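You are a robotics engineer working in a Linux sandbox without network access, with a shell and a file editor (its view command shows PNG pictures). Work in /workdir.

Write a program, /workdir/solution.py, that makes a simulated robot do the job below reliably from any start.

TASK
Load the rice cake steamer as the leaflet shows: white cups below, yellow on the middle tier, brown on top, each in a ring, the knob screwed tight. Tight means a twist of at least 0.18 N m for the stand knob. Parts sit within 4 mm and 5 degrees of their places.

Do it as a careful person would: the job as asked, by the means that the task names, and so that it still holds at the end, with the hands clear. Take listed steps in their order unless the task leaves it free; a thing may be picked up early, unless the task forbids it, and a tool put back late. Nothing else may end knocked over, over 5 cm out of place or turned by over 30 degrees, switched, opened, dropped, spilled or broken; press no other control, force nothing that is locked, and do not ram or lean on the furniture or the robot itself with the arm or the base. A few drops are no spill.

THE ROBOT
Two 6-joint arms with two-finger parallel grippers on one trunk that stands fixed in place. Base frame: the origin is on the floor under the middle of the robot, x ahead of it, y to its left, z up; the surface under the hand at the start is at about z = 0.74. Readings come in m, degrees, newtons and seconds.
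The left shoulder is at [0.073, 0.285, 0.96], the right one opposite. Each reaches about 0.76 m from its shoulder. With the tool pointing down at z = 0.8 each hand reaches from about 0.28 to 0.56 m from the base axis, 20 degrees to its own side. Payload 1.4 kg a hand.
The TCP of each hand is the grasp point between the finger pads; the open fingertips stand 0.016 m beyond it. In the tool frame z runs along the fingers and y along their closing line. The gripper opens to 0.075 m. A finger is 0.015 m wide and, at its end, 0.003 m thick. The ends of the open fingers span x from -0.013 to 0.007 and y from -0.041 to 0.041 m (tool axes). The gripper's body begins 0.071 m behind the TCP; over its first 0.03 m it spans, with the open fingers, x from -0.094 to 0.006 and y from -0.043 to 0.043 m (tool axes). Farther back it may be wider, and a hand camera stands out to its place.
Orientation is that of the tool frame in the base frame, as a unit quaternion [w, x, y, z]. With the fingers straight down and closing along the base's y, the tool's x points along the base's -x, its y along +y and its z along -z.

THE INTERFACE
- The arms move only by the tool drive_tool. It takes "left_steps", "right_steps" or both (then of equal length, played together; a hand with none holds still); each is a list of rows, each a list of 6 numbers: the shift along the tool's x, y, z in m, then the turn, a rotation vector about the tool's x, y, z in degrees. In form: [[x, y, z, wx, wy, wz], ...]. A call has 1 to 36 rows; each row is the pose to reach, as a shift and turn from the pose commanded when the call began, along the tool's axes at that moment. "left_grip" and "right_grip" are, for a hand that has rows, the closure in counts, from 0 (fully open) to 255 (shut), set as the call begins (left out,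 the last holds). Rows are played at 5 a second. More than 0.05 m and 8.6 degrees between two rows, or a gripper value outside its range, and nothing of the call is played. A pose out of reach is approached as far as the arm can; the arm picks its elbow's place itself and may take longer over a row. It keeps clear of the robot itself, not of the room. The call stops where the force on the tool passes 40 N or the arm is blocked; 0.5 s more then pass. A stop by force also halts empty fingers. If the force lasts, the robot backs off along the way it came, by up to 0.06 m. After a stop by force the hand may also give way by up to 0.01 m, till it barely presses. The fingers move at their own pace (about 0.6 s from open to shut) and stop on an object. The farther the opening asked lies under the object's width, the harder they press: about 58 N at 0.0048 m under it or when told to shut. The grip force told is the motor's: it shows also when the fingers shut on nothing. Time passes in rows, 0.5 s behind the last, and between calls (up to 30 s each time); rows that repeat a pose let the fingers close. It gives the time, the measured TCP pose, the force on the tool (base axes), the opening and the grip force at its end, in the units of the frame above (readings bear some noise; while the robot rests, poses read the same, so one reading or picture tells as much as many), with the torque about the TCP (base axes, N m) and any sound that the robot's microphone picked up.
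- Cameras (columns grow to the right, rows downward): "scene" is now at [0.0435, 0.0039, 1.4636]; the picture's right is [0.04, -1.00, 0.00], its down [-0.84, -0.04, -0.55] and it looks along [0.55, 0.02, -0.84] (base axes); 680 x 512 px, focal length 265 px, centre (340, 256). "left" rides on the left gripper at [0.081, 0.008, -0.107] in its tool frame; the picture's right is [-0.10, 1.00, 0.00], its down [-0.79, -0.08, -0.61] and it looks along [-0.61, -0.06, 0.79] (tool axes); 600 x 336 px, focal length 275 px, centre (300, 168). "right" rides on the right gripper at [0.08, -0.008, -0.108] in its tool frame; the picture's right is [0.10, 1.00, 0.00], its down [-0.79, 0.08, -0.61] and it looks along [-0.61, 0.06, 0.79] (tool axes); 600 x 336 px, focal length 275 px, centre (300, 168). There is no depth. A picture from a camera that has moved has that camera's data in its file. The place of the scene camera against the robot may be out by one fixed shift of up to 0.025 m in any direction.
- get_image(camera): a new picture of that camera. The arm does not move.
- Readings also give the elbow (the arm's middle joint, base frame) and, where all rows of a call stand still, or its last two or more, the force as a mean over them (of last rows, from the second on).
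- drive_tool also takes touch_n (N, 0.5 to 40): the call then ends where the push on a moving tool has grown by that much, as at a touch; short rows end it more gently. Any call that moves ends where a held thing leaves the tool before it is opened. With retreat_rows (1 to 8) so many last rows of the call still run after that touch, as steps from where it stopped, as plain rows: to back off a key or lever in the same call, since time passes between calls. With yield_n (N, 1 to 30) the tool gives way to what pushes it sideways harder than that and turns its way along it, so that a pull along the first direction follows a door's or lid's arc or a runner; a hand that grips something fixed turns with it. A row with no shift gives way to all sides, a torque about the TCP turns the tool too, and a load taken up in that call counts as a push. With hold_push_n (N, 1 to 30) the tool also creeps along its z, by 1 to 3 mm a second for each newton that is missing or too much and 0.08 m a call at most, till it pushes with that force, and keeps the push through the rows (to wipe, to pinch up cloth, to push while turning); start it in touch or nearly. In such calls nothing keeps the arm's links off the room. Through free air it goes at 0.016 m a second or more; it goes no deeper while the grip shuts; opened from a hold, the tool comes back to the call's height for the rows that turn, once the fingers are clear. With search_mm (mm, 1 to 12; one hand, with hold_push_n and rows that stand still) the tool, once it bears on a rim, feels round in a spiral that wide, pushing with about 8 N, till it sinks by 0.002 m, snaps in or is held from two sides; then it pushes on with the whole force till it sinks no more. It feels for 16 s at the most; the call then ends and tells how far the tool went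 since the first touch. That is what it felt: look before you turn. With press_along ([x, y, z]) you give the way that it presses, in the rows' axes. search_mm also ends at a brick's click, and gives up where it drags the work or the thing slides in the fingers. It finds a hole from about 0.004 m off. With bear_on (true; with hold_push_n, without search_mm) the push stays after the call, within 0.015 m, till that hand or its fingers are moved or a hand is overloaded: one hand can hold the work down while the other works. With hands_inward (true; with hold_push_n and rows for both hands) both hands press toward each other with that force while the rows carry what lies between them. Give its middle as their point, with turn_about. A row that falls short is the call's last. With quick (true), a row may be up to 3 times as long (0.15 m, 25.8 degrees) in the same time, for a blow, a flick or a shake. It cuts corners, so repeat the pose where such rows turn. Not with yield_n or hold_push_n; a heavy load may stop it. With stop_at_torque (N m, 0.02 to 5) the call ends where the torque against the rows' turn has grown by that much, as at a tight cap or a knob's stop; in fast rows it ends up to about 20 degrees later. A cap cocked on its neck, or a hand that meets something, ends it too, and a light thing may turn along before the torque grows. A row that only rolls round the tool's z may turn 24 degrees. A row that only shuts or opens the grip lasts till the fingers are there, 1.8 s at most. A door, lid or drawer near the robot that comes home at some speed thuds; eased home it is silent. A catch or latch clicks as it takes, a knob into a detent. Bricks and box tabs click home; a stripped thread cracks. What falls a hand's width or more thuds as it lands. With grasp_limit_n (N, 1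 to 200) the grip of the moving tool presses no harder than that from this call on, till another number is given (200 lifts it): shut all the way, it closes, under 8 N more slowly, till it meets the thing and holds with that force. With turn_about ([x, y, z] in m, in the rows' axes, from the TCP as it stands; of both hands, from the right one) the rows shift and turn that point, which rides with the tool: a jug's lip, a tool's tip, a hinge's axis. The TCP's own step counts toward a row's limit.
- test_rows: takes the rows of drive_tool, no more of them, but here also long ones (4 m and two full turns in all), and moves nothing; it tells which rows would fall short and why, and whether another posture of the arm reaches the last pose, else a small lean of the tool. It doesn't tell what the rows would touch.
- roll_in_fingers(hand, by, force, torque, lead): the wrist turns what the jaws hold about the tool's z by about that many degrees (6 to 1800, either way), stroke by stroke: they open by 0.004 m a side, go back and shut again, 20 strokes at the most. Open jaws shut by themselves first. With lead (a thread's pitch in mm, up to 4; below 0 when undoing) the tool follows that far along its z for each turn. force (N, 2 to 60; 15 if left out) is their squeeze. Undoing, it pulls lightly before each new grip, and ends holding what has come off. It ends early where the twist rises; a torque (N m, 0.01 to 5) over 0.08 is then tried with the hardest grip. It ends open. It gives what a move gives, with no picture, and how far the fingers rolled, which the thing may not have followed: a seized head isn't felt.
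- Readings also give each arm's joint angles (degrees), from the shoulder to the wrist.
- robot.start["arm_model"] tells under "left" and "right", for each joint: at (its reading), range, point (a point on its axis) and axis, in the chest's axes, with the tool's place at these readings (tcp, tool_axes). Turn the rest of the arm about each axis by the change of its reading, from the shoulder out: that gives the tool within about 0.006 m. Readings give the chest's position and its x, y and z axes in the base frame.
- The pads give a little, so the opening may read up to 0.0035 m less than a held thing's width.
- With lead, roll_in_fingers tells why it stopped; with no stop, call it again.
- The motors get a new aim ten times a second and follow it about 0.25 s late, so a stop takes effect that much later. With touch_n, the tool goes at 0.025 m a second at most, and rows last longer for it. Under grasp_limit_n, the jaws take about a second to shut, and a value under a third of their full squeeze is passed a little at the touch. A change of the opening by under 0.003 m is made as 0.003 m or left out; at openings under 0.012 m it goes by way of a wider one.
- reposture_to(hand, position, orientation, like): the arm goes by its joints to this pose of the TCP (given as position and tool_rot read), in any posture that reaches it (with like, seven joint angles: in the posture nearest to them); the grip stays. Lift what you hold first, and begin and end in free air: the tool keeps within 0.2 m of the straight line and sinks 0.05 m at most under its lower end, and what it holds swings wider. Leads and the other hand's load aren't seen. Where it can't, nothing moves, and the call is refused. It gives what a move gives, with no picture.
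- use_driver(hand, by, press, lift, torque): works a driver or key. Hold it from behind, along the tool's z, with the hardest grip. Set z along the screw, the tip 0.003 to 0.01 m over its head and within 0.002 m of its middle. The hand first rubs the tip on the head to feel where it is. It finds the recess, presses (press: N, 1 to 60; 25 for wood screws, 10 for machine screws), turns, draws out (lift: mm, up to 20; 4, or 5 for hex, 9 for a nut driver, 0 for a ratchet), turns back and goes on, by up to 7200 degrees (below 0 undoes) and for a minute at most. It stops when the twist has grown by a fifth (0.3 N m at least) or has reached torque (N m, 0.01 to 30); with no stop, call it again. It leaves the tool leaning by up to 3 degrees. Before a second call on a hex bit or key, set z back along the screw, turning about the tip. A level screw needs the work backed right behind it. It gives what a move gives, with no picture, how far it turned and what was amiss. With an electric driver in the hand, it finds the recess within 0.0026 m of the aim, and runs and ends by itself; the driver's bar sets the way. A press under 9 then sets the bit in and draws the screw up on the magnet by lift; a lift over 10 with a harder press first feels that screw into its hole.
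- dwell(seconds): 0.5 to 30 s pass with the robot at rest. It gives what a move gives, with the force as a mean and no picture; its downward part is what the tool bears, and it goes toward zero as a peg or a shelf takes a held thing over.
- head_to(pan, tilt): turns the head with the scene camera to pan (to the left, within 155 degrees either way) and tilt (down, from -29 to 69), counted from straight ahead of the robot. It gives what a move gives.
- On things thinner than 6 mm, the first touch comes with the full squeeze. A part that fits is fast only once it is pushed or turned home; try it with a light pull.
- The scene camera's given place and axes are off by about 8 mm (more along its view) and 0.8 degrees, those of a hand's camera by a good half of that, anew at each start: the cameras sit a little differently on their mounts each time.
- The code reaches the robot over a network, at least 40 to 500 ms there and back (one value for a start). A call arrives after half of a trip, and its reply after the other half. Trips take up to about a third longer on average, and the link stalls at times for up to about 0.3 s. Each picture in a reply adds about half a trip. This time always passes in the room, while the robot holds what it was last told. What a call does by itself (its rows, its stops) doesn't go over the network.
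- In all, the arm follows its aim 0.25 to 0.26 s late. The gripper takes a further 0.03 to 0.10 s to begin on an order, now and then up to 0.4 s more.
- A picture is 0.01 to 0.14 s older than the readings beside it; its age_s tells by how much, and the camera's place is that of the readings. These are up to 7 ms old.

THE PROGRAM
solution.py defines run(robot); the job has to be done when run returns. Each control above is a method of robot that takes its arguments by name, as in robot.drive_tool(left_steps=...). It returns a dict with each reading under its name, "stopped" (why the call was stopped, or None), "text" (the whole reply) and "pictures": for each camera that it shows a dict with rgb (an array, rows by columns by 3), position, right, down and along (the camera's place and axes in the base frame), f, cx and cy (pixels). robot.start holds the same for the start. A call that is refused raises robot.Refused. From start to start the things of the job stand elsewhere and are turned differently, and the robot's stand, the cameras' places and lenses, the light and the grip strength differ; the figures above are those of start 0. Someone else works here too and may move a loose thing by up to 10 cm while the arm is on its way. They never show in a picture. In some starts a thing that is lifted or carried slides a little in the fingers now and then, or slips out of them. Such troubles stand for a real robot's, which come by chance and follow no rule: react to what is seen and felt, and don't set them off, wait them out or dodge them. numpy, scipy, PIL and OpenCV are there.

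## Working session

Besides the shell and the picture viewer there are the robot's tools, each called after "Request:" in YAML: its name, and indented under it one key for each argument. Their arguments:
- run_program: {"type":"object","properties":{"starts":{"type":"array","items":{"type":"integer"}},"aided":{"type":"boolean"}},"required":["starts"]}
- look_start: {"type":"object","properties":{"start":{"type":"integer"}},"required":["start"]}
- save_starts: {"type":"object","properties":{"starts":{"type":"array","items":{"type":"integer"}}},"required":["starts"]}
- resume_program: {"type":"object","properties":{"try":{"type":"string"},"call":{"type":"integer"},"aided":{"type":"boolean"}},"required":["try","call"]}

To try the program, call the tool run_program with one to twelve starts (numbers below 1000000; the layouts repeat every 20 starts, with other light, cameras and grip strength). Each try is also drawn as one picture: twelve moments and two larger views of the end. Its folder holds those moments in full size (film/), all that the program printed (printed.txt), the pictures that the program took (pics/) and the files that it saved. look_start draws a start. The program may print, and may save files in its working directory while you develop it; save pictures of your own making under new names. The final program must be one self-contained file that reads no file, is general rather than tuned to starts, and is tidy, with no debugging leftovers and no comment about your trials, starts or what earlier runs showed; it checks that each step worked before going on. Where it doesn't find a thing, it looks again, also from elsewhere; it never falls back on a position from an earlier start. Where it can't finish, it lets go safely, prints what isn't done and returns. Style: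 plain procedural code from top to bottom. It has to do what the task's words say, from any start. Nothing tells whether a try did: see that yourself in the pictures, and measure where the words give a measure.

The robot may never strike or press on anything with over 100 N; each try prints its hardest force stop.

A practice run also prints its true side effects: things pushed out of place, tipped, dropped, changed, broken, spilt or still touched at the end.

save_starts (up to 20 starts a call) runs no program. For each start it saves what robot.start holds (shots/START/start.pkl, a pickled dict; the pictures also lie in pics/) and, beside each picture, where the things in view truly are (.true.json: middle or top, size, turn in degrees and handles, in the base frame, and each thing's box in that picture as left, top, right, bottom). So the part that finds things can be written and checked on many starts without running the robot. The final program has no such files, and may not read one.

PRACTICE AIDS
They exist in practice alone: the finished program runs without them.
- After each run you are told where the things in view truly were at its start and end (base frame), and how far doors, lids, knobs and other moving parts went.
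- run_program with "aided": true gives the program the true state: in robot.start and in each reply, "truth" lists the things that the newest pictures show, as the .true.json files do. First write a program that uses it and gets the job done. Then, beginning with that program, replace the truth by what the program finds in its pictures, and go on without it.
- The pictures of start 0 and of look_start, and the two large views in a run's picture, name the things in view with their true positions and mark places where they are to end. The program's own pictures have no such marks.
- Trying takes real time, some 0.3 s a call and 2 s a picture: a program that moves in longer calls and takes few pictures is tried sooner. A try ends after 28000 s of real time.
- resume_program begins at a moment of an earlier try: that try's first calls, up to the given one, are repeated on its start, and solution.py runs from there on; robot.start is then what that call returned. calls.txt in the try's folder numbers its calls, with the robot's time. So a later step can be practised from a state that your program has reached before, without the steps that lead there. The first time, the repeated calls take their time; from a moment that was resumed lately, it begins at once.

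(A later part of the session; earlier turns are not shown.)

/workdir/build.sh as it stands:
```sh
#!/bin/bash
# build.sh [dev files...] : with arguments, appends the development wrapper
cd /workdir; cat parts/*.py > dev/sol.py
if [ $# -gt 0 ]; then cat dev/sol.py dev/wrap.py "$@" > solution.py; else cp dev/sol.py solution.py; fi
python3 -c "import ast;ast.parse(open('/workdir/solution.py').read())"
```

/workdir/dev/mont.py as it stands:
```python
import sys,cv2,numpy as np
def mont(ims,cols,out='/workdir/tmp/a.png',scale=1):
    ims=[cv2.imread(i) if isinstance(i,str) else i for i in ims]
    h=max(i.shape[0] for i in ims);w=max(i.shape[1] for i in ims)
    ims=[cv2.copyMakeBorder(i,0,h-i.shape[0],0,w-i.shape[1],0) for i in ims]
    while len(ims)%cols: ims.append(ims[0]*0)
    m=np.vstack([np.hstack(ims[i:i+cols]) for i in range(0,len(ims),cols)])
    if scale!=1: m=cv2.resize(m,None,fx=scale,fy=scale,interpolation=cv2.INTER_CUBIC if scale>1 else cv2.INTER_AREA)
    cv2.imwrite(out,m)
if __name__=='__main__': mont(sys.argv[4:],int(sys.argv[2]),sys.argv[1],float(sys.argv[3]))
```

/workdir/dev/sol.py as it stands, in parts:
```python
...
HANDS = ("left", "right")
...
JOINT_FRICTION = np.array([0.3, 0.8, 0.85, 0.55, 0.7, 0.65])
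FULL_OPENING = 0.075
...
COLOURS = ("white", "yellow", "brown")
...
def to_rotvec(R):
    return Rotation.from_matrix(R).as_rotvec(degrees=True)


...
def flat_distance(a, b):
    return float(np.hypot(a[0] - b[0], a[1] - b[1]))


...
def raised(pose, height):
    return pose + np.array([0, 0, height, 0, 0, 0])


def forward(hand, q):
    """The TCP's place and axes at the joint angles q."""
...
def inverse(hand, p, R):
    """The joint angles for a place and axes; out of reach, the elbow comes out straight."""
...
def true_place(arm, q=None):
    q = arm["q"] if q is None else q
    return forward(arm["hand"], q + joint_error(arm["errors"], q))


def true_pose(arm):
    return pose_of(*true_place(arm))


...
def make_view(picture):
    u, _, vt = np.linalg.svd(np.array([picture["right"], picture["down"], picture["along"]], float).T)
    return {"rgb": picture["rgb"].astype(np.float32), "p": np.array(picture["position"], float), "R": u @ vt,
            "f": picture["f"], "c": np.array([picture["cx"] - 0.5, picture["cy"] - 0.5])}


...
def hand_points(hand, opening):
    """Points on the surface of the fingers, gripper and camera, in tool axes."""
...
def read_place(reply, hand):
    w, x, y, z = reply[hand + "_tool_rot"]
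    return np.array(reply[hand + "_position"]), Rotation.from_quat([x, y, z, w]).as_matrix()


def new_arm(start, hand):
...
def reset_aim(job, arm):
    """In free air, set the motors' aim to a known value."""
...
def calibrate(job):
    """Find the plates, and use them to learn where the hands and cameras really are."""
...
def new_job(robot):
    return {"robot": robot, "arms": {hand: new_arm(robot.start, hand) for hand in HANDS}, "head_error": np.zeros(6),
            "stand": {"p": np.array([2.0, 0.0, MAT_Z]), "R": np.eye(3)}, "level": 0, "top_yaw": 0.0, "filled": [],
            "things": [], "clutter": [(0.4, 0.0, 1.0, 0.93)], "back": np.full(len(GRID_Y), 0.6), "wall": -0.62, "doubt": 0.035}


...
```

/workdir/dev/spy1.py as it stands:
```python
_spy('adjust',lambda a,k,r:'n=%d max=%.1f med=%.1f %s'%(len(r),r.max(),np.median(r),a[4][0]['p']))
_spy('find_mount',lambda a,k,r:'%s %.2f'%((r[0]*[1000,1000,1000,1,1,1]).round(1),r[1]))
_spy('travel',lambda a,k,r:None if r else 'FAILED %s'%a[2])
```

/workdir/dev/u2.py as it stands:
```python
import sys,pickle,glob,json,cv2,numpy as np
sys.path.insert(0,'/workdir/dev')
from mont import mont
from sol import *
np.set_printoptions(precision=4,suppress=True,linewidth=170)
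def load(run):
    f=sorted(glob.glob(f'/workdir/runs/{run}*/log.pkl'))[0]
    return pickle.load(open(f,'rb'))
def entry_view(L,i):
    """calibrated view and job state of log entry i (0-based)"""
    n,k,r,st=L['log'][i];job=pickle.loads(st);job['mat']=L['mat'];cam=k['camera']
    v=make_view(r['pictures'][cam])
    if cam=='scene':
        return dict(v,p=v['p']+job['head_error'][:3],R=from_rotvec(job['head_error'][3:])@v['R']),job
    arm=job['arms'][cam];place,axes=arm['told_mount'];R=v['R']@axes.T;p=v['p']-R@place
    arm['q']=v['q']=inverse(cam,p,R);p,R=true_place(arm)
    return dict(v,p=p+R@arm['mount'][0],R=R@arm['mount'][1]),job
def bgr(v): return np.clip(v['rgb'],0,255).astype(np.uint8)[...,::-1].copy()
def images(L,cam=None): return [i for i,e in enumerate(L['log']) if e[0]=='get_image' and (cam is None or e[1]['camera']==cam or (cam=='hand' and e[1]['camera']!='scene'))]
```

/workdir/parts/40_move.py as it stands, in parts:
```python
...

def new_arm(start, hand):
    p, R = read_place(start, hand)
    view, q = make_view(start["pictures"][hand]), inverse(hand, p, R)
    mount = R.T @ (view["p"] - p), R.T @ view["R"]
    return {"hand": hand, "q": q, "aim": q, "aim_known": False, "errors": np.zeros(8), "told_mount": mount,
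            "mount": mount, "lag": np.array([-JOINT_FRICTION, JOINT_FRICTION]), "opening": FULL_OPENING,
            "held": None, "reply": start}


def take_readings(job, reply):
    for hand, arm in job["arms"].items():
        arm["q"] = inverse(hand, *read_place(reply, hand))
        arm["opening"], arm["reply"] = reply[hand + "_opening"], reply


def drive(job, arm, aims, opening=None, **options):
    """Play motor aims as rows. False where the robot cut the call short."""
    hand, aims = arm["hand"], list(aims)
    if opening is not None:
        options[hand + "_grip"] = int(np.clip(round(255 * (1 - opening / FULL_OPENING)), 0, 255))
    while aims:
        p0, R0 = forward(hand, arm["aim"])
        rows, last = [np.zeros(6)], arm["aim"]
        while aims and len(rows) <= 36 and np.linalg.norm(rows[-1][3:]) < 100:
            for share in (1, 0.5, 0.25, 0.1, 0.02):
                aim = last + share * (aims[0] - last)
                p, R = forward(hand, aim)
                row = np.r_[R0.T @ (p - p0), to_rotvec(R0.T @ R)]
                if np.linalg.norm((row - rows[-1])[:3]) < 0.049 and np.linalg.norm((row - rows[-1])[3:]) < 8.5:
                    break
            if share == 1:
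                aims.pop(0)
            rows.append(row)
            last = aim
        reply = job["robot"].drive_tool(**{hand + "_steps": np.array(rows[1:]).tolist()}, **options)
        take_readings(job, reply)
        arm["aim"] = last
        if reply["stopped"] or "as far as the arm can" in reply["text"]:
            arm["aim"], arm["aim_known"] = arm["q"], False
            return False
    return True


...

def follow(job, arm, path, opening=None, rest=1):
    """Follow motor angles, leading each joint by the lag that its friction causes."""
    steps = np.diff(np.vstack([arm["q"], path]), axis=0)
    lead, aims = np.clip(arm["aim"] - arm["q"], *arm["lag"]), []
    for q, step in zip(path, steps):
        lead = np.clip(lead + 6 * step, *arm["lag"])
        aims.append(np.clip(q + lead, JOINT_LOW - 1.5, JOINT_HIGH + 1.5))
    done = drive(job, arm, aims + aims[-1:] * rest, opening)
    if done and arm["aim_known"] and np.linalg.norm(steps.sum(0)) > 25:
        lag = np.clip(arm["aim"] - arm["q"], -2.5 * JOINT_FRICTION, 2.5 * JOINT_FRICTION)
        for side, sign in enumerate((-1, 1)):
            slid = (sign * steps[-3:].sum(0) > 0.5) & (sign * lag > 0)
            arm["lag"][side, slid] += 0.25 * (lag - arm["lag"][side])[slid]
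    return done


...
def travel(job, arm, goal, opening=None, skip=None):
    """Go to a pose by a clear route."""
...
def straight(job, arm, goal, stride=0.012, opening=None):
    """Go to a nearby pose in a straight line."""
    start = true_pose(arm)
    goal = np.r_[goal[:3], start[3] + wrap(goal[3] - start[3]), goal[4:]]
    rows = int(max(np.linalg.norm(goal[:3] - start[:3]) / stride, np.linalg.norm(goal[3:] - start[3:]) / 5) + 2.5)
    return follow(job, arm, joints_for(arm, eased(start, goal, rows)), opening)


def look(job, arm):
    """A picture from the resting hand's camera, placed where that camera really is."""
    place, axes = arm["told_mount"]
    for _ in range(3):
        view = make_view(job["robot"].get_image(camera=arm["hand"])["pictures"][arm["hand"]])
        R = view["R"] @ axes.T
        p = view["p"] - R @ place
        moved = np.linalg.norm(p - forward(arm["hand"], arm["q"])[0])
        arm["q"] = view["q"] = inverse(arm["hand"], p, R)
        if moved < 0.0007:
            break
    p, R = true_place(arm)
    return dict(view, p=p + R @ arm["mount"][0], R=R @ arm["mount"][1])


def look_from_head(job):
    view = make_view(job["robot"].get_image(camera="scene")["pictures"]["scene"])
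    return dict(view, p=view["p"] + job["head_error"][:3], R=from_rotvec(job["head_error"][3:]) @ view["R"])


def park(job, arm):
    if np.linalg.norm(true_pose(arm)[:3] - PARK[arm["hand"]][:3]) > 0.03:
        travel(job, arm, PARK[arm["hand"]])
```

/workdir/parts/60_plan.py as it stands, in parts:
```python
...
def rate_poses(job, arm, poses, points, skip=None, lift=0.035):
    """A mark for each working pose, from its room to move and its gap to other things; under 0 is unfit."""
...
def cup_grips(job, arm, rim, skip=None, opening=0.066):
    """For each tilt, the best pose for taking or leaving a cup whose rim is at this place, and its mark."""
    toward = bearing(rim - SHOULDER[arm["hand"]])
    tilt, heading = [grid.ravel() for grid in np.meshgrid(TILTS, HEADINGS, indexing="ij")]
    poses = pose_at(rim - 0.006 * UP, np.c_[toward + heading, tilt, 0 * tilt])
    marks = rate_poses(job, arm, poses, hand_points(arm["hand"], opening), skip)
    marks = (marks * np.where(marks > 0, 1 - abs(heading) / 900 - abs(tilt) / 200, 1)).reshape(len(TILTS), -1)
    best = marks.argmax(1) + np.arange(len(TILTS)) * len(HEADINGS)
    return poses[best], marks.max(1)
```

```bash
cd /workdir; python3 - <<'E'
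s=open('parts/60_plan.py').read()
s=s.replace('''    marks = rate_poses(job, arm, poses, hand_points(arm["hand"], opening), skip)
''','''    points = hand_points(arm["hand"], opening)
    marks = rate_poses(job, arm, poses, points[points[:, 2] < 0.001], skip)
''')
open('parts/60_plan.py','w').write(s)
s=open('parts/40_move.py').read()
s=s.replace("def follow(job, arm, path, opening=None, rest=1):","def follow(job, arm, path, opening=None, rest=4):")
open('parts/40_move.py','w').write(s)
E
cat > dev/truthlib.py <<'E'

def _truth(robot):
    T={}
    for e in [robot.start]+[e[2] for e in _LOG]:
        for t in e.get('truth',[]): T[(t['name'],round(t['centre'][0],2),round(t['centre'][1],2))]=t
    return list(T.values())
def _things_from_truth(job,T):
    A=[];B=[]
    for t in T:
        if 'steamer' in t['name']:
            c=np.array(t['centre']);pl=min([job['stand']]+job['things'][:2],key=lambda p:flat_distance(p['p'],c))
            A.append(c[0]+1j*c[1]);B.append(pl['p'][0]+1j*pl['p'][1])
    A,B=np.array(A),np.array(B);r=((A-A.mean()).conj()*(B-B.mean())).sum();r/=abs(r)
    print('gauge rot %.2f shift %s resid %s'%(np.angle(r,deg=True),np.round(1000*(B-A).mean(),1),(abs(B.mean()+r*(A-A.mean())-B)*1000).round(1)))
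    job['gauge']=(A.mean(),B.mean(),r)
    for t in T:
        c=np.array(t['centre']);w=B.mean()+r*(c[0]+1j*c[1]-A.mean());n=t['name']
        if 'cup' in n: job['things'].append(dict(kind='cup',colour=n.split()[0],p=np.array([w.real,w.imag,c[2]+0.014]),R=np.eye(3),tilt=t.get('tilt',0)))
        if 'knob' in n: job['things'].append(dict(kind='knob',p=np.array([w.real,w.imag,c[2]+0.0125]),R=np.eye(3)))
def _setup(robot):
    job=new_job(robot)
    for arm in job["arms"].values(): park(job,arm)
    take_readings(job,robot.head_to(pan=15,tilt=58))
    print('calibrated',calibrate(job))
    _things_from_truth(job,_truth(robot))
    return job
E
cat > dev/e4.py <<'E'
def dev_main(robot):
    job=_setup(robot)
    rng=np.random.default_rng(int(job['stand']['p'][0]*1e6))
    arm=job['arms']['right']
    for colour in COLOURS:
        cups=[t for t in job['things'] if t.get('colour')==colour and not t['tilt']]
        opts=[(t,P[i]) for t in cups for P,m in [cup_grips(job,arm,t['p'],t)] for i in np.flatnonzero(m>0.45)]
        if not opts: continue
        t,pose=opts[rng.integers(len(opts))]
        if not travel(job,arm,raised(pose,0.04),opening=0.07): continue
        look(job,arm)
        straight(job,arm,pose)
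        e1=true_pose(arm)-pose
        drive(job,arm,[arm['aim']]*7,opening=0,grasp_limit_n=15)
        o=arm['opening'],arm['reply']['right_finger_force']
        straight(job,arm,raised(pose,0.04))
        look(job,arm)
        straight(job,arm,pose)
        drive(job,arm,[arm['aim']]*3,opening=0.07)
        straight(job,arm,raised(pose,0.04))
        print(colour,pose[3:].round(),'err',(e1*[1e3,1e3,1e3,1,1,1]).round(1),o)
    park(job,arm)
    knob=[t for t in job['things'] if t['kind']=='knob'][0]
    arm=job['arms']['left']
    P,m=cup_grips(job,arm,knob['p'],knob)
    if m.max()>0 and travel(job,arm,raised(P[m.argmax()],0.04)): look(job,arm)
    park(job,arm)
E
./build.sh dev/spy1.py dev/truthlib.py dev/e4.py
```

```text
(no output)
```

Request:
run_program:
  starts: [1]
  aided: true

```text
start 1: the program ran to its end; ended at 163 s after 72 calls; force stops 0; side effects: none; picture: runs/008_start1/film.png
truly, at the start (base frame, m): steamer stand middle [0.534, 0.192, 0.829], turned -2.0 degrees; white batter cup middle [0.34, -0.09, 0.764], turned 8.0 degrees; white batter cup middle [0.365, 0.046, 0.764], turned 32.0 degrees; white batter cup middle [0.604, -0.035, 0.764], turned 171.0 degrees; white batter cup middle [0.642, -0.144, 0.764], turned 18.0 degrees; steamer tier middle [0.559, 0.404, 0.771], turned -69.0 degrees; yellow batter cup middle [0.427, -0.208, 0.764], turned -5.0 degrees; yellow batter cup middle [0.496, -0.183, 0.764], turned 91.0 degrees; yellow batter cup middle [0.509, -0.033, 0.764], turned 171.0 degrees; yellow batter cup middle [0.495, -0.103, 0.764], turned 91.0 degrees; steamer tier middle [0.406, 0.535, 0.771], turned -49.0 degrees; brown batter cup middle [0.342, -0.184, 0.764], turned 18.0 degrees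; brown batter cup middle [0.363, 0.167, 0.764], turned 152.0 degrees; brown batter cup middle [0.561, 0.059, 0.764], turned -44.0 degrees; brown batter cup middle [0.398, -0.025, 0.764], turned 91.0 degrees; stand knob middle [0.375, 0.311, 0.762], turned 157.0 degrees
truly, at the end (base frame, m): steamer stand middle [0.534, 0.192, 0.829], turned -2.0 degrees; white batter cup middle [0.34, -0.09, 0.764], turned 8.0 degrees; white batter cup middle [0.365, 0.046, 0.764], turned 32.0 degrees; white batter cup middle [0.604, -0.034, 0.764], turned 171.0 degrees; white batter cup middle [0.642, -0.144, 0.764], turned 18.0 degrees; steamer tier middle [0.559, 0.404, 0.771], turned -69.0 degrees; yellow batter cup middle [0.427, -0.208, 0.764], turned -5.0 degrees; yellow batter cup middle [0.496, -0.183, 0.764], turned 91.0 degrees; yellow batter cup middle [0.509, -0.033, 0.764], turned 171.0 degrees; yellow batter cup middle [0.495, -0.103, 0.764], turned 91.0 degrees; steamer tier middle [0.406, 0.535, 0.771], turned -49.0 degrees; brown batter cup middle [0.342, -0.184, 0.764], turned 18.0 degrees; brown batter cup middle [0.363, 0.167, 0.764], turned 152.0 degrees; brown batter cup middle [0.561, 0.059, 0.764], turned -44.0 degrees; brown batter cup middle [0.397, -0.024, 0.764], turned 92.0 degrees; stand knob middle [0.375, 0.311, 0.762], turned 157.0 degrees
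  [22] find_mount [-1.5 -1.4 -2.1 -0.2 -0.3  0.1] 0.63 (0.2s)
  [35] find_mount [ 7.8 -6.7 -1.2 -0.  -0.1  0.1] 0.77 (0.2s)
  [35] adjust n=18 max=5.5 med=2.0 [0.5485 0.1764 0.7711] (1.2s)
calibrated True
gauge rot -2.33 shift (21.6-13.6j) resid [0.8 0.3 1. ]
white [24. 35.  0.] err [-0.6 -0.9 -0.   0.2  0.  -0. ] (0.046, 12.0)
yellow [29. 25.  0.] err [-1.7  0.4  0.3  0.1 -0.   0.1] (0.046, 12.6)
brown [38. 10.  0.] err [-0.6 -1.2 -0.8 -0.2 -0.2 -0.1] (0.0456, 11.4)
```

```bash
cd /workdir/dev; cat > t12.py <<'E'
from u2 import *
L=load(sys.argv[1]);im=images(L,'hand');im=[i for i in im if i>int(sys.argv[2])]
print(im);mont([bgr(entry_view(L,i)[0]) for i in im],2)
E
python3 t12.py 008 36
```

```text
[37, 41, 42, 47, 48, 52, 53, 58, 59, 63, 64, 70]
```

View /workdir/tmp/a.png

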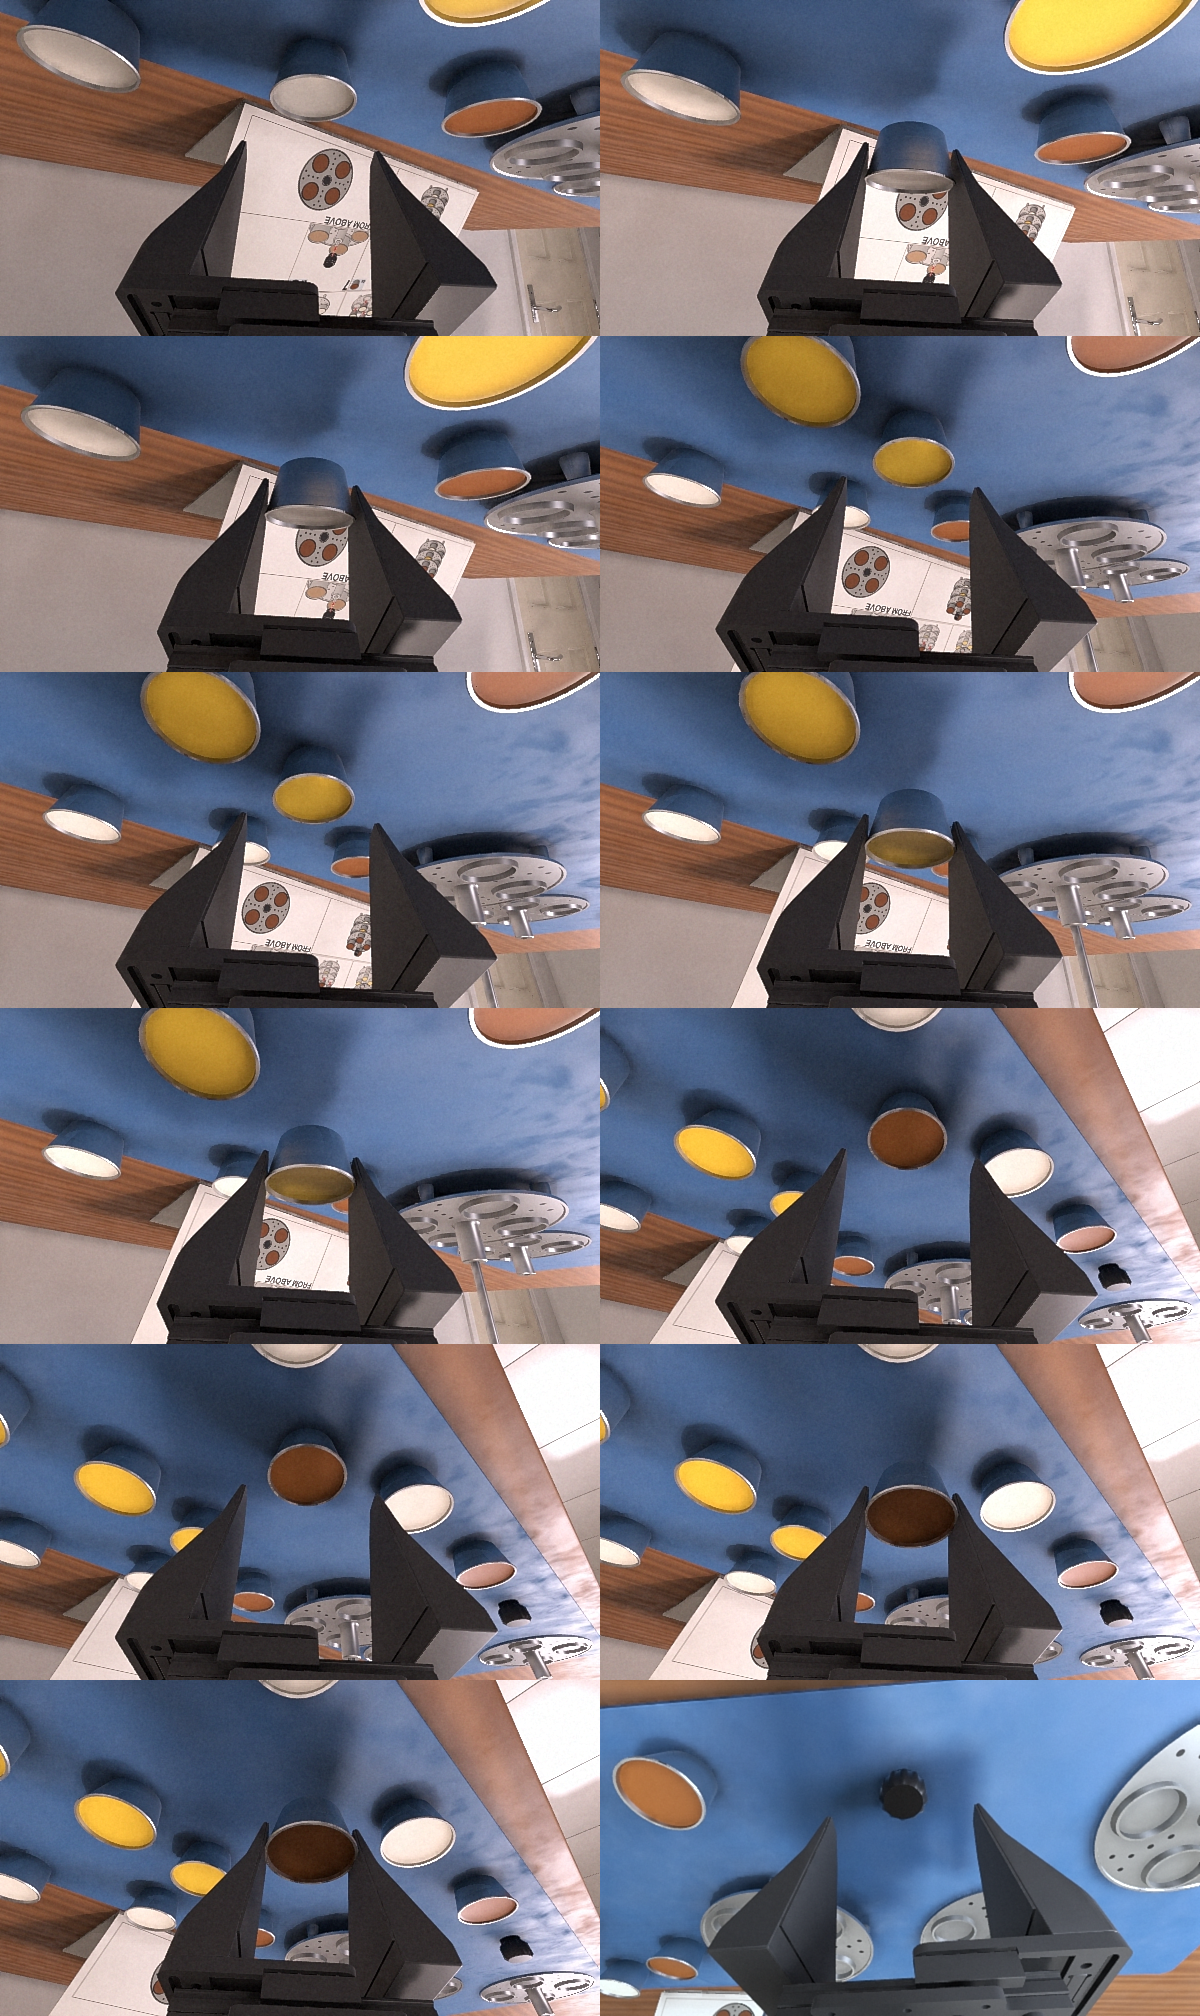

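```bash
cd /workdir/dev; cat > t9.py <<'E'
from u2 import *
L=load(sys.argv[1]);a,b=int(sys.argv[2]),int(sys.argv[3])
for i,(n,k,r,st) in enumerate(L['log']):
    if n=='drive_tool':
        h='left' if 'left_steps' in k else 'right'
        q=inverse(h,*read_place(r,h))
        if a<=i<=b: print(i,'drive',len(k[h+'_steps']),r['time_s'],q.round(2),r[h+'_position'],r[h+'_opening'],r[h+'_wrist_force'])
    if n=='get_image' and k['camera']!='scene' and a<=i<=b:
        v,job=entry_view(L,i);print(i,'   img',(v['q']-q).round(2),'aim-q',(job['arms'][h]['aim']-v['q']).round(2),forward(h,v['q'])[0],r['text'][:60])
E
python3 t9.py 008 36 66; sed -n 37,50p ../runs/008_start1/calls.txt | tr '\n' ';'
```

```text
36    img [-0.07  0.24 -0.33  0.08  0.08  0.01] aim-q [ 0.16  0.59  0.36 -1.09 -0.49 -0.45] [ 0.6044 -0.0326  0.8209] taken
37    img [-0.07  0.24 -0.31  0.06  0.08  0.01] aim-q [ 0.16  0.6   0.35 -1.07 -0.49 -0.45] [ 0.6044 -0.0326  0.8209] taken
38 drive 10 88.3 [25.81 63.56 58.48 21.94  1.27  1.27] [0.6005, -0.0356, 0.7782] 0.0698 [0.2, 0.9, 0.8]
39 drive 7 92.1 [25.8  63.62 58.95 21.51  1.3   1.27] [0.5996, -0.0361, 0.7755] 0.046 [-0.8, -0.1, 2.4]
40 drive 10 95.0 [26.04 61.21 55.52 28.45  1.1   0.9 ] [0.5965, -0.0351, 0.8081] 0.046 [0.5, 0.0, -1.6]
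41    img [-0.04  0.29 -0.47  0.29 -0.   -0.02] aim-q [ 0.1  -2.18 -0.95  0.27 -0.48 -0.48] [ 0.597  -0.0353  0.8075] taken
42    img [-0.03  0.3  -0.53  0.31 -0.01 -0.02] aim-q [ 0.09 -2.19 -0.9   0.25 -0.48 -0.48] [ 0.5972 -0.0352  0.8077] taken
43 drive 8 98.5 [25.82 63.84 58.18 22.46  1.02  0.93] [0.5994, -0.0365, 0.7761] 0.0456 [0.4, 0.3, 0.0]
44 drive 3 100.1 [25.8  63.99 58.26 22.08  1.16  1.06] [0.5999, -0.0362, 0.7748] 0.0698 [0.6, 0.3, 1.1]
45 drive 10 102.9 [25.89 61.34 54.85 28.4   1.17  1.04] [0.5999, -0.035, 0.8109] 0.0698 [-0.1, 1.1, -0.3]
46 drive 13 106.6 [30.78 48.82 74.71 31.5   0.9   0.99] [0.5038, -0.0335, 0.812] 0.0698 [3.6, 1.8, -0.4]
47    img [-0.02  0.16 -0.21  0.03 -0.01  0.02] aim-q [ 0.23 -1.59  1.25 -0.43 -0.51  0.42] [ 0.5045 -0.0334  0.8117] taken
48    img [-0.01  0.14 -0.18  0.02 -0.01  0.02] aim-q [ 0.22 -1.58  1.22 -0.42 -0.5   0.42] [ 0.5044 -0.0333  0.8117] taken
49 drive 9 110.3 [30.86 51.71 77.85 24.51  1.25  1.03] [0.5048, -0.0309, 0.7784] 0.0698 [0.1, 0.6, 0.8]
50 drive 7 114.2 [30.87 51.88 77.93 24.22  1.44  1.35] [0.5047, -0.0305, 0.7768] 0.046 [0.0, 0.1, 4.0]
51 drive 9 116.9 [30.68 48.96 74.62 31.35  0.74  0.79] [0.5051, -0.0342, 0.8114] 0.046 [-0.3, -0.7, -2.4]
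52    img [-0.01  0.2  -0.22 -0.02  0.02  0.03] aim-q [-0.15 -2.1  -0.78  0.45 -0.37 -0.41] [ 0.5058 -0.0339  0.8108] taken
53    img [-0.01  0.21 -0.27  0.01  0.01  0.02] aim-q [-0.15 -2.11 -0.73  0.43 -0.36 -0.41] [ 0.5059 -0.0338  0.8109] taken
54 drive 9 120.5 [30.83 51.98 77.61 24.83  1.42  1.37] [0.5042, -0.0313, 0.7769] 0.046 [0.4, -0.4, 0.3]
55 drive 3 122.2 [30.86 52.   77.63 24.67  1.36  1.24] [0.5045, -0.0309, 0.7768] 0.0702 [0.8, 0.6, 1.6]
56 drive 9 124.8 [30.63 48.55 74.56 31.16  1.    1.07] [0.5069, -0.033, 0.8155] 0.0702 [-0.5, 0.0, -0.7]
57 drive 14 128.8 [39.55 42.85 83.37 43.27  1.18  0.89] [0.3923, -0.022, 0.8128] 0.0702 [0.9, 0.1, 0.4]
58    img [-0.13  0.16 -0.19  0.09  0.06  0.04] aim-q [ 0.15  0.6   0.4  -0.2   0.   -0.52] [ 0.3931 -0.0224  0.8124] taken
59    img [-0.13  0.16 -0.19  0.1   0.06  0.04] aim-q [ 0.15  0.59  0.4  -0.21  0.   -0.52] [ 0.3931 -0.0224  0.8124] taken
60 drive 9 132.5 [39.31 46.59 85.59 37.14  1.02  0.89] [0.3951, -0.0227, 0.777] 0.0702 [-0.4, 0.2, 1.1]
61 drive 7 136.3 [39.25 46.52 85.83 36.83  1.1   0.94] [0.3953, -0.0229, 0.7766] 0.0456 [0.2, -0.1, 3.3]
62 drive 9 139.0 [39.48 43.44 81.91 44.43  1.06  0.97] [0.3946, -0.0214, 0.8145] 0.0456 [0.3, 0.0, -0.9]
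63    img [-0.12  0.19 -0.26  0.15  0.03  0.05] aim-q [ 0.21 -2.11 -0.2   0.02 -0.49  0.66] [ 0.3955 -0.0217  0.8142] taken
64    img [-0.12  0.19 -0.29  0.16  0.03  0.05] aim-q [ 0.22 -2.11 -0.17  0.01 -0.49  0.66] [ 0.3956 -0.0217  0.8143] taken
65 drive 9 142.8 [39.55 46.86 85.18 37.48  1.07  0.9 ] [0.394, -0.021, 0.7766] 0.0456 [0.2, 0.2, 1.4]
66 drive 3 144.5 [39.52 46.86 86.09 36.47  1.04  0.93] [0.3931, -0.0222, 0.7731] 0.0698 [-0.5, -0.6, 0.9]
37 84.7 s get_image;38 85.2 s get_image;39 88.3 s drive_tool;40 92.1 s drive_tool;41 95.0 s drive_tool;42 95.4 s get_image;43 95.8 s get_image;44 98.5 s drive_tool;45 100.1 s drive_tool;46 102.9 s drive_tool;47 106.6 s drive_tool;48 106.9 s get_image;49 107.5 s get_image;50 110.3 s drive_tool;
```

```bash
cd /workdir/dev; cat > t13.py <<'E'
from u2 import *
L=load('008')
r=L['log'][46][2];print({k:v for k,v in r.items() if k.startswith('right')})
p=L['log'][47][2]['pictures']['right'];print({k:v for k,v in p.items() if k!='rgb'})
for h in HANDS:
    print(h,new_arm(L['start'],h)['told_mount'][0]*1000)
    for i in images(L,h):
        if L['log'][i-1][0]=='drive_tool':
            p,R=read_place(L['log'][i-1][2],h);v=make_view(L['log'][i][2]['pictures'][h])
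            print(i,(R.T@(v['p']-p)*1000).round(2),to_rotvec(R.T@v['R']@new_arm(L['start'],h)['told_mount'][1].T).round(2))
E
python3 t13.py
```

```text
{'right_position': [0.5038, -0.0335, 0.812], 'right_tool_rot': [0.207, -0.269, 0.939, 0.063], 'right_wrist_force': [3.6, 1.8, -0.4], 'right_mean force': [2.42, 1.47, -0.24], 'right_torque': [0.02, 0.0, -0.02], 'right_opening': 0.0698, 'right_finger_force': 0.0, 'right_joint angles': [30.8, 48.8, 0.0, 74.8, 31.4, 89.1, -1.0], 'right_elbow': [0.2479, -0.188, 1.1341], "right joints allow a turn about the tool's z of": [120.0, -120.0]}
{'position': array([ 0.4092, -0.1021,  0.8762]), 'right': array([-0.6032,  0.7968, -0.0354]), 'down': array([0.3467, 0.3018, 0.8881]), 'along': array([ 0.7183,  0.5235, -0.4582]), 'f': 274.7, 'cx': 300.0, 'cy': 168.0, 'age_s': 0.028}
left [  80.2122    7.177  -107.5657]
8 [  79.84    7.03 -107.61] [-0.06 -0.07 -0.02]
10 [  80.2     7.72 -107.91] [ 0.06 -0.07  0.07]
12 [  80.84    8.05 -107.87] [ 0.05 -0.15  0.04]
15 [  80.39    7.21 -107.73] [ 0.04 -0.04 -0.05]
17 [  80.24    7.07 -107.69] [ 0.09 -0.14 -0.03]
19 [  81.68    8.28 -106.81] [0.02 0.15 0.02]
70 [  80.4     7.19 -107.12] [ 0.02 -0.07  0.02]
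right [  78.9661   -7.2749 -108.055 ]
23 [  78.83   -7.24 -107.23] [-0.01  0.04  0.09]
26 [  78.91   -8.27 -107.05] [-0.02  0.    0.02]
29 [  79.02   -8.93 -107.4 ] [-0.06  0.11 -0.03]
32 [  78.58   -7.9  -107.28] [0.13 0.04 0.04]
36 [  78.84   -7.82 -107.17] [-0.03 -0.01  0.05]
41 [  78.76   -7.57 -107.51] [0.02 0.1  0.05]
47 [  78.55   -7.48 -107.47] [ 0.02 -0.02 -0.  ]
52 [  78.59   -7.42 -107.15] [-0.01 -0.03 -0.01]
58 [  78.63   -8.07 -107.73] [-0.03  0.06  0.09]
63 [  78.46   -8.04 -107.79] [-0.01  0.07  0.07]
```

```bash
cd /workdir; cat > dev/e5.py <<'E'
def dev_main(robot):
    job=new_job(robot)
    arm=job['arms']['right'];reset_aim(job,arm);job['clutter']=[]
    rng=np.random.default_rng(1)
    for pose in ([0.45,-0.2,0.86,15,0,0],[0.58,-0.2,0.86,10,25,0],[0.55,-0.15,0.88,125,-10,0]):
        travel(job,arm,np.array(pose,float))
        print('arrived',(arm['aim']-arm['q']).round(2),true_pose(arm)-pose)
        q0=arm['q']
        for k in range(3):
            drive(job,arm,[arm['aim']]*2);print(' hold',(arm['q']-q0).round(2),arm['reply']['right_position'])
        v=make_view(robot.get_image(camera='right')['pictures']['right']);p,R=read_place(arm['reply'],'right');print(' cam',(R.T@(v['p']-p)*1000).round(2))
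        mid=np.array([0,-0.4,0.1,0,0,0])
        q0=arm['q'];drive(job,arm,[q0+mid]*3);print(' centred',(arm['q']-q0).round(2))
        base=arm['aim'].copy()
        for j in (0,3,4,1):
            out=[]
            f=JOINT_FRICTION[j]
            for s in list(f*0.7+np.arange(6)*f*0.2)+list(-f*0.2-np.arange(6)*f*0.2):
                a=base.copy();a[j]+=s;drive(job,arm,[a]*3);out.append((s,*(arm['q']-q0)))
            out=np.array(out);print(' j',j,'cmd',out[:,0].round(2),'\n      got',out[:,1+j].round(2),'others',abs(out[:,1:]-out[0,1:]).max(0).round(2))
            q0=arm['q'];drive(job,arm,[q0+mid]*3);base=arm['aim'].copy()
E
./build.sh dev/spy1.py dev/e5.py
```

```text
(no output)
```

Request:
run_program:
  starts: [1]
  aided: true

```text
start 1: the program ran to its end; ended at 263 s after 176 calls; force stops 0; side effects: none; picture: runs/009_start1/film.png
truly, at the start (base frame, m): steamer stand middle [0.534, 0.192, 0.829], turned -2.0 degrees; white batter cup middle [0.34, -0.09, 0.764], turned 8.0 degrees; white batter cup middle [0.365, 0.046, 0.764], turned 32.0 degrees; white batter cup middle [0.604, -0.035, 0.764], turned 171.0 degrees; white batter cup middle [0.642, -0.144, 0.764], turned 18.0 degrees; steamer tier middle [0.559, 0.404, 0.771], turned -69.0 degrees; yellow batter cup middle [0.427, -0.208, 0.764], turned -5.0 degrees; yellow batter cup middle [0.496, -0.183, 0.764], turned 91.0 degrees; yellow batter cup middle [0.509, -0.033, 0.764], turned 171.0 degrees; yellow batter cup middle [0.495, -0.103, 0.764], turned 91.0 degrees; steamer tier middle [0.406, 0.535, 0.771], turned -49.0 degrees; brown batter cup middle [0.342, -0.184, 0.764], turned 18.0 degrees; brown batter cup middle [0.363, 0.167, 0.764],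 turned 152.0 degrees; brown batter cup middle [0.561, 0.059, 0.764], turned -44.0 degrees; brown batter cup middle [0.398, -0.025, 0.764], turned 91.0 degrees; stand knob middle [0.375, 0.311, 0.762], turned 157.0 degrees
truly, at the end (base frame, m): steamer stand middle [0.534, 0.192, 0.829], turned -2.0 degrees; white batter cup middle [0.34, -0.09, 0.764], turned 8.0 degrees; white batter cup middle [0.365, 0.046, 0.764], turned 32.0 degrees; white batter cup middle [0.604, -0.035, 0.764], turned 171.0 degrees; white batter cup middle [0.642, -0.144, 0.764], turned 18.0 degrees; steamer tier middle [0.559, 0.404, 0.771], turned -69.0 degrees; yellow batter cup middle [0.427, -0.208, 0.764], turned -5.0 degrees; yellow batter cup middle [0.496, -0.183, 0.764], turned 91.0 degrees; yellow batter cup middle [0.509, -0.033, 0.764], turned 171.0 degrees; yellow batter cup middle [0.495, -0.103, 0.764], turned 91.0 degrees; steamer tier middle [0.406, 0.535, 0.771], turned -49.0 degrees; brown batter cup middle [0.342, -0.184, 0.764], turned 18.0 degrees; brown batter cup middle [0.363, 0.167, 0.764], turned 152.0 degrees; brown batter cup middle [0.561, 0.059, 0.764], turned -44.0 degrees; brown batter cup middle [0.398, -0.025, 0.764], turned 91.0 degrees; stand knob middle [0.375, 0.311, 0.762], turned 157.0 degrees
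13 -0.04 -0.04 -0.09 -0.1  -0.   -0.04] others [0.08 0.2  0.18 0.24 0.09 0.08]
arrived [-0.18  1.2  -0.5  -1.08 -0.73 -0.63] [-0.0004 -0.001   0.0045 -0.1307  0.0608  0.041 ]
 hold [-0.01  0.02 -0.04  0.02  0.01  0.01] [0.5797, -0.2011, 0.8645]
 hold [-0.02  0.07 -0.16  0.08  0.01  0.02] [0.5799, -0.2011, 0.8646]
 hold [-0.03 -0.03  0.06 -0.14  0.    0.03] [0.58, -0.2012, 0.8646]
 cam [  78.47   -7.23 -107.6 ]
 centred [ 0.03 -0.07 -0.1   0.16  0.12  0.06]
 j 0 cmd [ 0.21  0.27  0.33  0.39  0.45  0.51 -0.06 -0.12 -0.18 -0.24 -0.3  -0.36] 
      got [ 0.16  0.17  0.25  0.29  0.32  0.34  0.06  0.01  0.   -0.03 -0.04 -0.05] others [0.21 0.22 0.56 0.34 0.04 0.09]
 j 3 cmd [ 0.38  0.5   0.6   0.72  0.82  0.94 -0.11 -0.22 -0.33 -0.44 -0.55 -0.66] 
      got [-0.03 -0.01 -0.05 -0.07  0.21  0.23  0.22 -0.2   0.01 -0.01 -0.01 -0.19] others [0.05 0.11 0.15 0.26 0.02 0.05]
 j 4 cmd [ 0.49  0.63  0.77  0.91  1.05  1.19 -0.14 -0.28 -0.42 -0.56 -0.7  -0.84] 
      got [ 0.14  0.03 -0.02  0.27  0.25  0.73  0.5   0.49 -0.03 -0.03 -0.02 -0.01] others [0.13 0.13 0.26 0.26 0.6  0.18]
 j 1 cmd [ 0.56  0.72  0.88  1.04  1.2   1.36 -0.16 -0.32 -0.48 -0.64 -0.8  -0.96] 
      got [-0.01  0.09  0.08  0.09  0.04  0.07  0.    0.05  0.08 -0.05 -0.12 -0.11] others [0.1  0.11 0.26 0.28 0.05 0.09]
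arrived [-0.33  1.1  -0.29  0.35  0.01  0.6 ] [ 0.001   0.0016  0.0046 -0.0358  0.1085 -0.6278]
 hold [ 0.   -0.    0.03 -0.02  0.    0.  ] [0.551, -0.1484, 0.8845]
 hold [-0.02  0.02 -0.01 -0.01  0.    0.02] [0.5511, -0.1485, 0.8845]
 hold [-0.03 -0.    0.03 -0.03  0.    0.03] [0.5511, -0.1486, 0.8845]
 cam [  79.82   -9.3  -107.8 ]
 centred [ 0.07  0.11 -0.35  0.41  0.02  0.01]
 j 0 cmd [ 0.21  0.27  0.33  0.39  0.45  0.51 -0.06 -0.12 -0.18 -0.24 -0.3  -0.36] 
      got [ 0.23  0.24  0.28  0.32  0.33  0.35  0.07  0.06  0.01  0.03 -0.01 -0.01] others [0.24 0.16 0.28 0.3  0.02 0.07]
 j 3 cmd [ 0.38  0.5   0.6   0.72  0.82  0.94 -0.11 -0.22 -0.33 -0.44 -0.55 -0.66] 
      got [-0.03 -0.03 -0.03  1.05  1.1   0.71  1.16  0.83  0.3  -0.48 -0.71 -0.75] others [0.11 0.31 0.77 1.19 0.1  0.07]
 j 4 cmd [ 0.49  0.63  0.77  0.91  1.05  1.19 -0.14 -0.28 -0.42 -0.56 -0.7  -0.84] 
      got [ 0.11  0.11  0.11  0.36  0.36  0.44  0.29  0.22  0.29  0.29 -0.03 -0.03] others [0.07 0.14 0.24 0.31 0.33 0.09]
 j 1 cmd [ 0.56  0.72  0.88  1.04  1.2   1.36 -0.16 -0.32 -0.48 -0.64 -0.8  -0.96] 
      got [ 0.01 -0.06 -0.06  0.05  0.05  0.1   0.01  0.05 -0.13 -0.15 -0.09 -0.16] others [0.12 0.17 0.5  0.64 0.11 0.12]
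```

```bash
cd /workdir/dev; head -30 ../runs/009_start1/printed.txt | cut -c1-200 | head -16; cat > t13.py <<'E'
from u2 import *
for run in ['008']:
  L=load(run)
  for h in HANDS:
    D=[(read_place(L['start'],h),make_view(L['start']['pictures'][h]))]
    for i in images(L,h):
        if L['log'][i-1][0]=='drive_tool': D.append((read_place(L['log'][i-1][2],h),make_view(L['log'][i][2]['pictures'][h])))
    A=np.vstack([np.c_[np.eye(3),R.T] for (p,R),v in D]);b=np.concatenate([R.T@(v['p']-p) for (p,R),v in D])*1000
    x=np.linalg.lstsq(A,b,rcond=None)[0];print(h,x.round(2));print(np.c_[(b-A@x).reshape(-1,3),[inverse(h,p,R) for (p,R),v in D]].round(2))
L=load('009');h='right'
for i,e in enumerate(L['log']):
    if e[0]=='drive_tool' and i%9==0: print(i,(inverse(h,*read_place(e[2],h))-np.array(e[2]['right_joint angles'])[[0,1,3,4,5,6]]*[1,1,1,1,-1,-1]-[0,0,0,0,90,0]).round(2))
E
python3 t13.py
```

```text
arrived [-0.24  0.75 -0.54 -0.16 -0.39  0.53] [ 0.0034 -0.0006  0.0005  0.0623  0.6518 -0.3174]
 hold [-0.    0.02 -0.04  0.02  0.    0.  ] [0.4535, -0.2006, 0.8605]
 hold [-0.02  0.02 -0.02 -0.01  0.    0.02] [0.4535, -0.2007, 0.8604]
 hold [-0.02 -0.08  0.13 -0.17 -0.01 -0.09] [0.4536, -0.2007, 0.8604]
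 cam [  78.41   -7.77 -107.91]
 centred [ 0.09  0.03 -0.14  0.1   0.11  0.02]
 j 0 cmd [ 0.21  0.27  0.33  0.39  0.45  0.51 -0.06 -0.12 -0.18 -0.24 -0.3  -0.36] 
      got [ 0.16  0.24  0.21  0.27  0.27  0.29  0.08  0.02  0.02 -0.03 -0.06 -0.07] others [0.23 0.09 0.17 0.09 0.   0.08]
 j 3 cmd [ 0.38  0.5   0.6   0.72  0.82  0.94 -0.11 -0.22 -0.33 -0.44 -0.55 -0.66] 
      got [-0.    0.02  0.04  0.58  0.58  0.62  0.51  0.53  0.37  0.22 -0.5  -0.51] others [0.06 0.16 0.11 0.62 0.06 0.17]
 j 4 cmd [ 0.49  0.63  0.77  0.91  1.05  1.19 -0.14 -0.28 -0.42 -0.56 -0.7  -0.84] 
      got [-0.   -0.   -0.    0.36  0.37  0.35  0.24  0.24  0.13  0.14 -0.1  -0.1 ] others [0.16 0.18 0.28 0.32 0.37 0.16]
 j 1 cmd [ 0.56  0.72  0.88  1.04  1.2   1.36 -0.16 -0.32 -0.48 -0.64 -0.8  -0.96] 
      got [-0.07 -0.    0.01  0.04  0.07  0.13 -0.04 -0.04 -0.09 -0.1  -0.   -0.04] others [0.08 0.2  0.18 0.24 0.09 0.08]
arrived [-0.18  1.2  -0.5  -1.08 -0.73 -0.63] [-0.0004 -0.001   0.0045 -0.1307  0.0608  0.041 ]
 hold [-0.01  0.02 -0.04  0.02  0.01  0.01] [0.5797, -0.2011, 0.8645]
left [  79.63    8.31 -108.31   -0.82   -0.92   -0.92]
[[ -0.24  -0.19  -0.16 -26.35   7.85  94.91  77.24   0.51  26.  ]
 [  0.19  -0.09  -0.28  -2.3   31.69  79.69  56.8  -16.24 -52.46]
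 [ -0.33   0.47  -0.26 -12.43  23.94  93.28  43.72   0.58   1.39]
 [ -0.23   0.05  -0.02 -21.3   35.    74.4   58.67  16.22  53.49]
 [ -0.13  -0.03  -0.08 -12.21  23.83  93.09  43.88   0.35   0.85]
 [  0.11  -0.05  -0.22  36.84  34.65  85.11  55.16  -8.36 -61.75]
 [  0.67   0.1    0.82  10.84  64.88  30.64  75.55   5.47  31.36]
 [ -0.04  -0.26   0.2    2.55  31.42 104.32  48.06  -0.97   0.74]]
right [  79.92   -8.03 -107.97    1.02    0.98    0.09]
[[  0.07  -0.21  -0.    32.88  18.69  81.28  80.11   0.73 -32.19]
 [ -0.09   0.12  -0.01  57.42  59.51  45.09  42.56 -25.14 -34.09]
 [  0.15  -0.2    0.11  46.67  46.83  72.89  21.82  -0.49  -0.87]
 [  0.06  -0.15  -0.15  35.48  55.9   52.34  38.64  24.48  33.03]
 [ -0.19   0.19  -0.13  46.89  46.6   72.72  21.91  -0.38  -0.69]
 [  0.06  -0.19   0.06  26.05  60.74  54.06  28.6    0.8    0.85]
 [  0.     0.07  -0.25  26.04  61.21  55.52  28.45   1.1    0.9 ]
 [ -0.08   0.26  -0.01  30.78  48.82  74.71  31.5    0.9    0.99]
 [ -0.04   0.32   0.31  30.68  48.96  74.62  31.35   0.74   0.79]
 [  0.11  -0.12   0.06  39.55  42.85  83.37  43.27   1.18   0.89]
 [ -0.05  -0.09   0.02  39.48  43.44  81.91  44.43   1.06   0.97]]
9 [-0.03  0.05 -0.01  0.08 -0.01  0.01]
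18 [-0.01  0.   -0.13  0.15 -0.01 -0.07]
27 [ 0.01  0.07 -0.04  0.07 -0.06  0.05]
36 [ 0.06 -0.07 -0.01  0.01  0.   -0.01]
45 [ 0.05 -0.12  0.15 -0.18  0.05  0.01]
54 [-0.07 -0.07  0.1  -0.07  0.05  0.03]
72 [ 0.01 -0.15  0.26 -0.19  0.04 -0.08]
81 [ 0.01 -0.11  0.26 -0.24  0.04 -0.07]
90 [-0.05  0.07 -0.12  0.16  0.09  0.09]
99 [ 0.06  0.07 -0.07  0.11 -0.08 -0.12]
108 [-0.02 -0.01 -0.02  0.04  0.    0.04]
117 [-0.1  -0.11  0.07 -0.04  0.02  0.12]
126 [ 0.01  0.07 -0.19  0.13  0.01  0.15]
135 [ 0.01 -0.01 -0.01 -0.04 -0.01 -0.05]
144 [ 0.09 -0.03 -0.09 -0.01 -0.11 -0.12]
153 [ 0.03  0.01 -0.01  0.08 -0.03  0.01]
162 [-0.03 -0.01 -0.11  0.13 -0.02  0.06]
171 [-0.04 -0.12  0.1  -0.05  0.05 -0.02]
```

```bash
cd /workdir; python3 - <<'E'
s=open('parts/40_move.py').read()
old=s[s.index('def new_arm'):s.index('def drive(')]
new='''def read_joints(reply, hand):
    """The motors' angles, refined by the finer reading of the TCP's place."""
    p, R = read_place(reply, hand)
    q = np.array(reply[hand + "_joint angles"])[[0, 1, 3, 4, 5, 6]] * [1, 1, 1, 1, -1, -1] + [0, 0, 0, 0, 90, 0]
    places = forward(hand, q + np.vstack([np.zeros(6), 0.01 * np.eye(6)]))[0]
    slopes = (places[1:] - places[0]).T / 0.01
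    return q + slopes.T @ np.linalg.solve(slopes @ slopes.T + 1e-6 * np.eye(3), p - places[0])


def new_arm(start, hand):
    q = read_joints(start, hand)
    p, R = forward(hand, q)
    view = make_view(start["pictures"][hand])
    mount = R.T @ (view["p"] - p), R.T @ view["R"]
    return {"hand": hand, "q": q, "aim": q, "aim_known": False, "errors": np.zeros(8), "told_mount": mount,
            "mount": mount, "lag": np.array([-JOINT_FRICTION, JOINT_FRICTION]), "opening": FULL_OPENING,
            "held": None, "reply": start}


def take_readings(job, reply):
    for hand, arm in job["arms"].items():
        arm.update(q=read_joints(reply, hand), opening=reply[hand + "_opening"], reply=reply)


'''
s=s.replace(old,new)
old=s[s.index('def look(job'):s.index('def look_from_head')]
new='''def settle(job, arm):
    """Wait till the arm is at rest."""
    for _ in range(5):
        before = true_place(arm)[0]
        take_readings(job, job["robot"].dwell(seconds=0.5))
        if np.linalg.norm(true_place(arm)[0] - before) < 0.0003:
            break


def look(job, arm):
    """A picture from the resting hand's camera, placed where that camera really is."""
    settle(job, arm)
    view = make_view(job["robot"].get_image(camera=arm["hand"])["pictures"][arm["hand"]])
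    p, R = true_place(arm)
    return dict(view, p=p + R @ arm["mount"][0], R=R @ arm["mount"][1], q=arm["q"])


'''
s=s.replace(old,new)
s=s.replace("opening=None, rest=4):","opening=None, rest=2):")
open('parts/40_move.py','w').write(s)
s=open('dev/u2.py').read()
s=s.replace('''    arm=job['arms'][cam];place,axes=arm['told_mount'];R=v['R']@axes.T;p=v['p']-R@place
    arm['q']=v['q']=inverse(cam,p,R);p,R=true_place(arm)''','''    arm=job['arms'][cam];v['q']=arm['q'];p,R=true_place(arm)''')
open('dev/u2.py','w').write(s)
E
cat > dev/e5.py <<'E'
def dev_main(robot):
    job=new_job(robot)
    arm=job['arms']['right'];reset_aim(job,arm);job['clutter']=[]
    for pose in ([0.45,-0.2,0.86,15,0,0],[0.6,-0.2,0.84,10,25,0],[0.55,-0.15,0.86,125,-10,0],[0.35,-0.1,0.84,-40,0,0]):
        pose=np.array(pose,float)
        travel(job,arm,raised(pose,0.04))
        for h,stride in ((0.025,0.012),(0.025,0.004),(0.012,0.004)):
            c=np.zeros(6);out=[]
            for k in range(5):
                straight(job,arm,raised(pose+c,h))
                straight(job,arm,pose+c,stride)
                e=true_pose(arm)-pose;out.append((e[:3]*1000).round(1));c[:3]-=e[:3]*0.85
            print(h,stride,*out)
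        print('lag',arm['lag'].round(2).tolist(),(arm['aim']-arm['q']).round(2),'read',(arm['q']-inverse('right',*read_place(arm['reply'],'right'))).round(2))
E
./build.sh dev/spy1.py dev/e5.py
```

```text
(no output)
```

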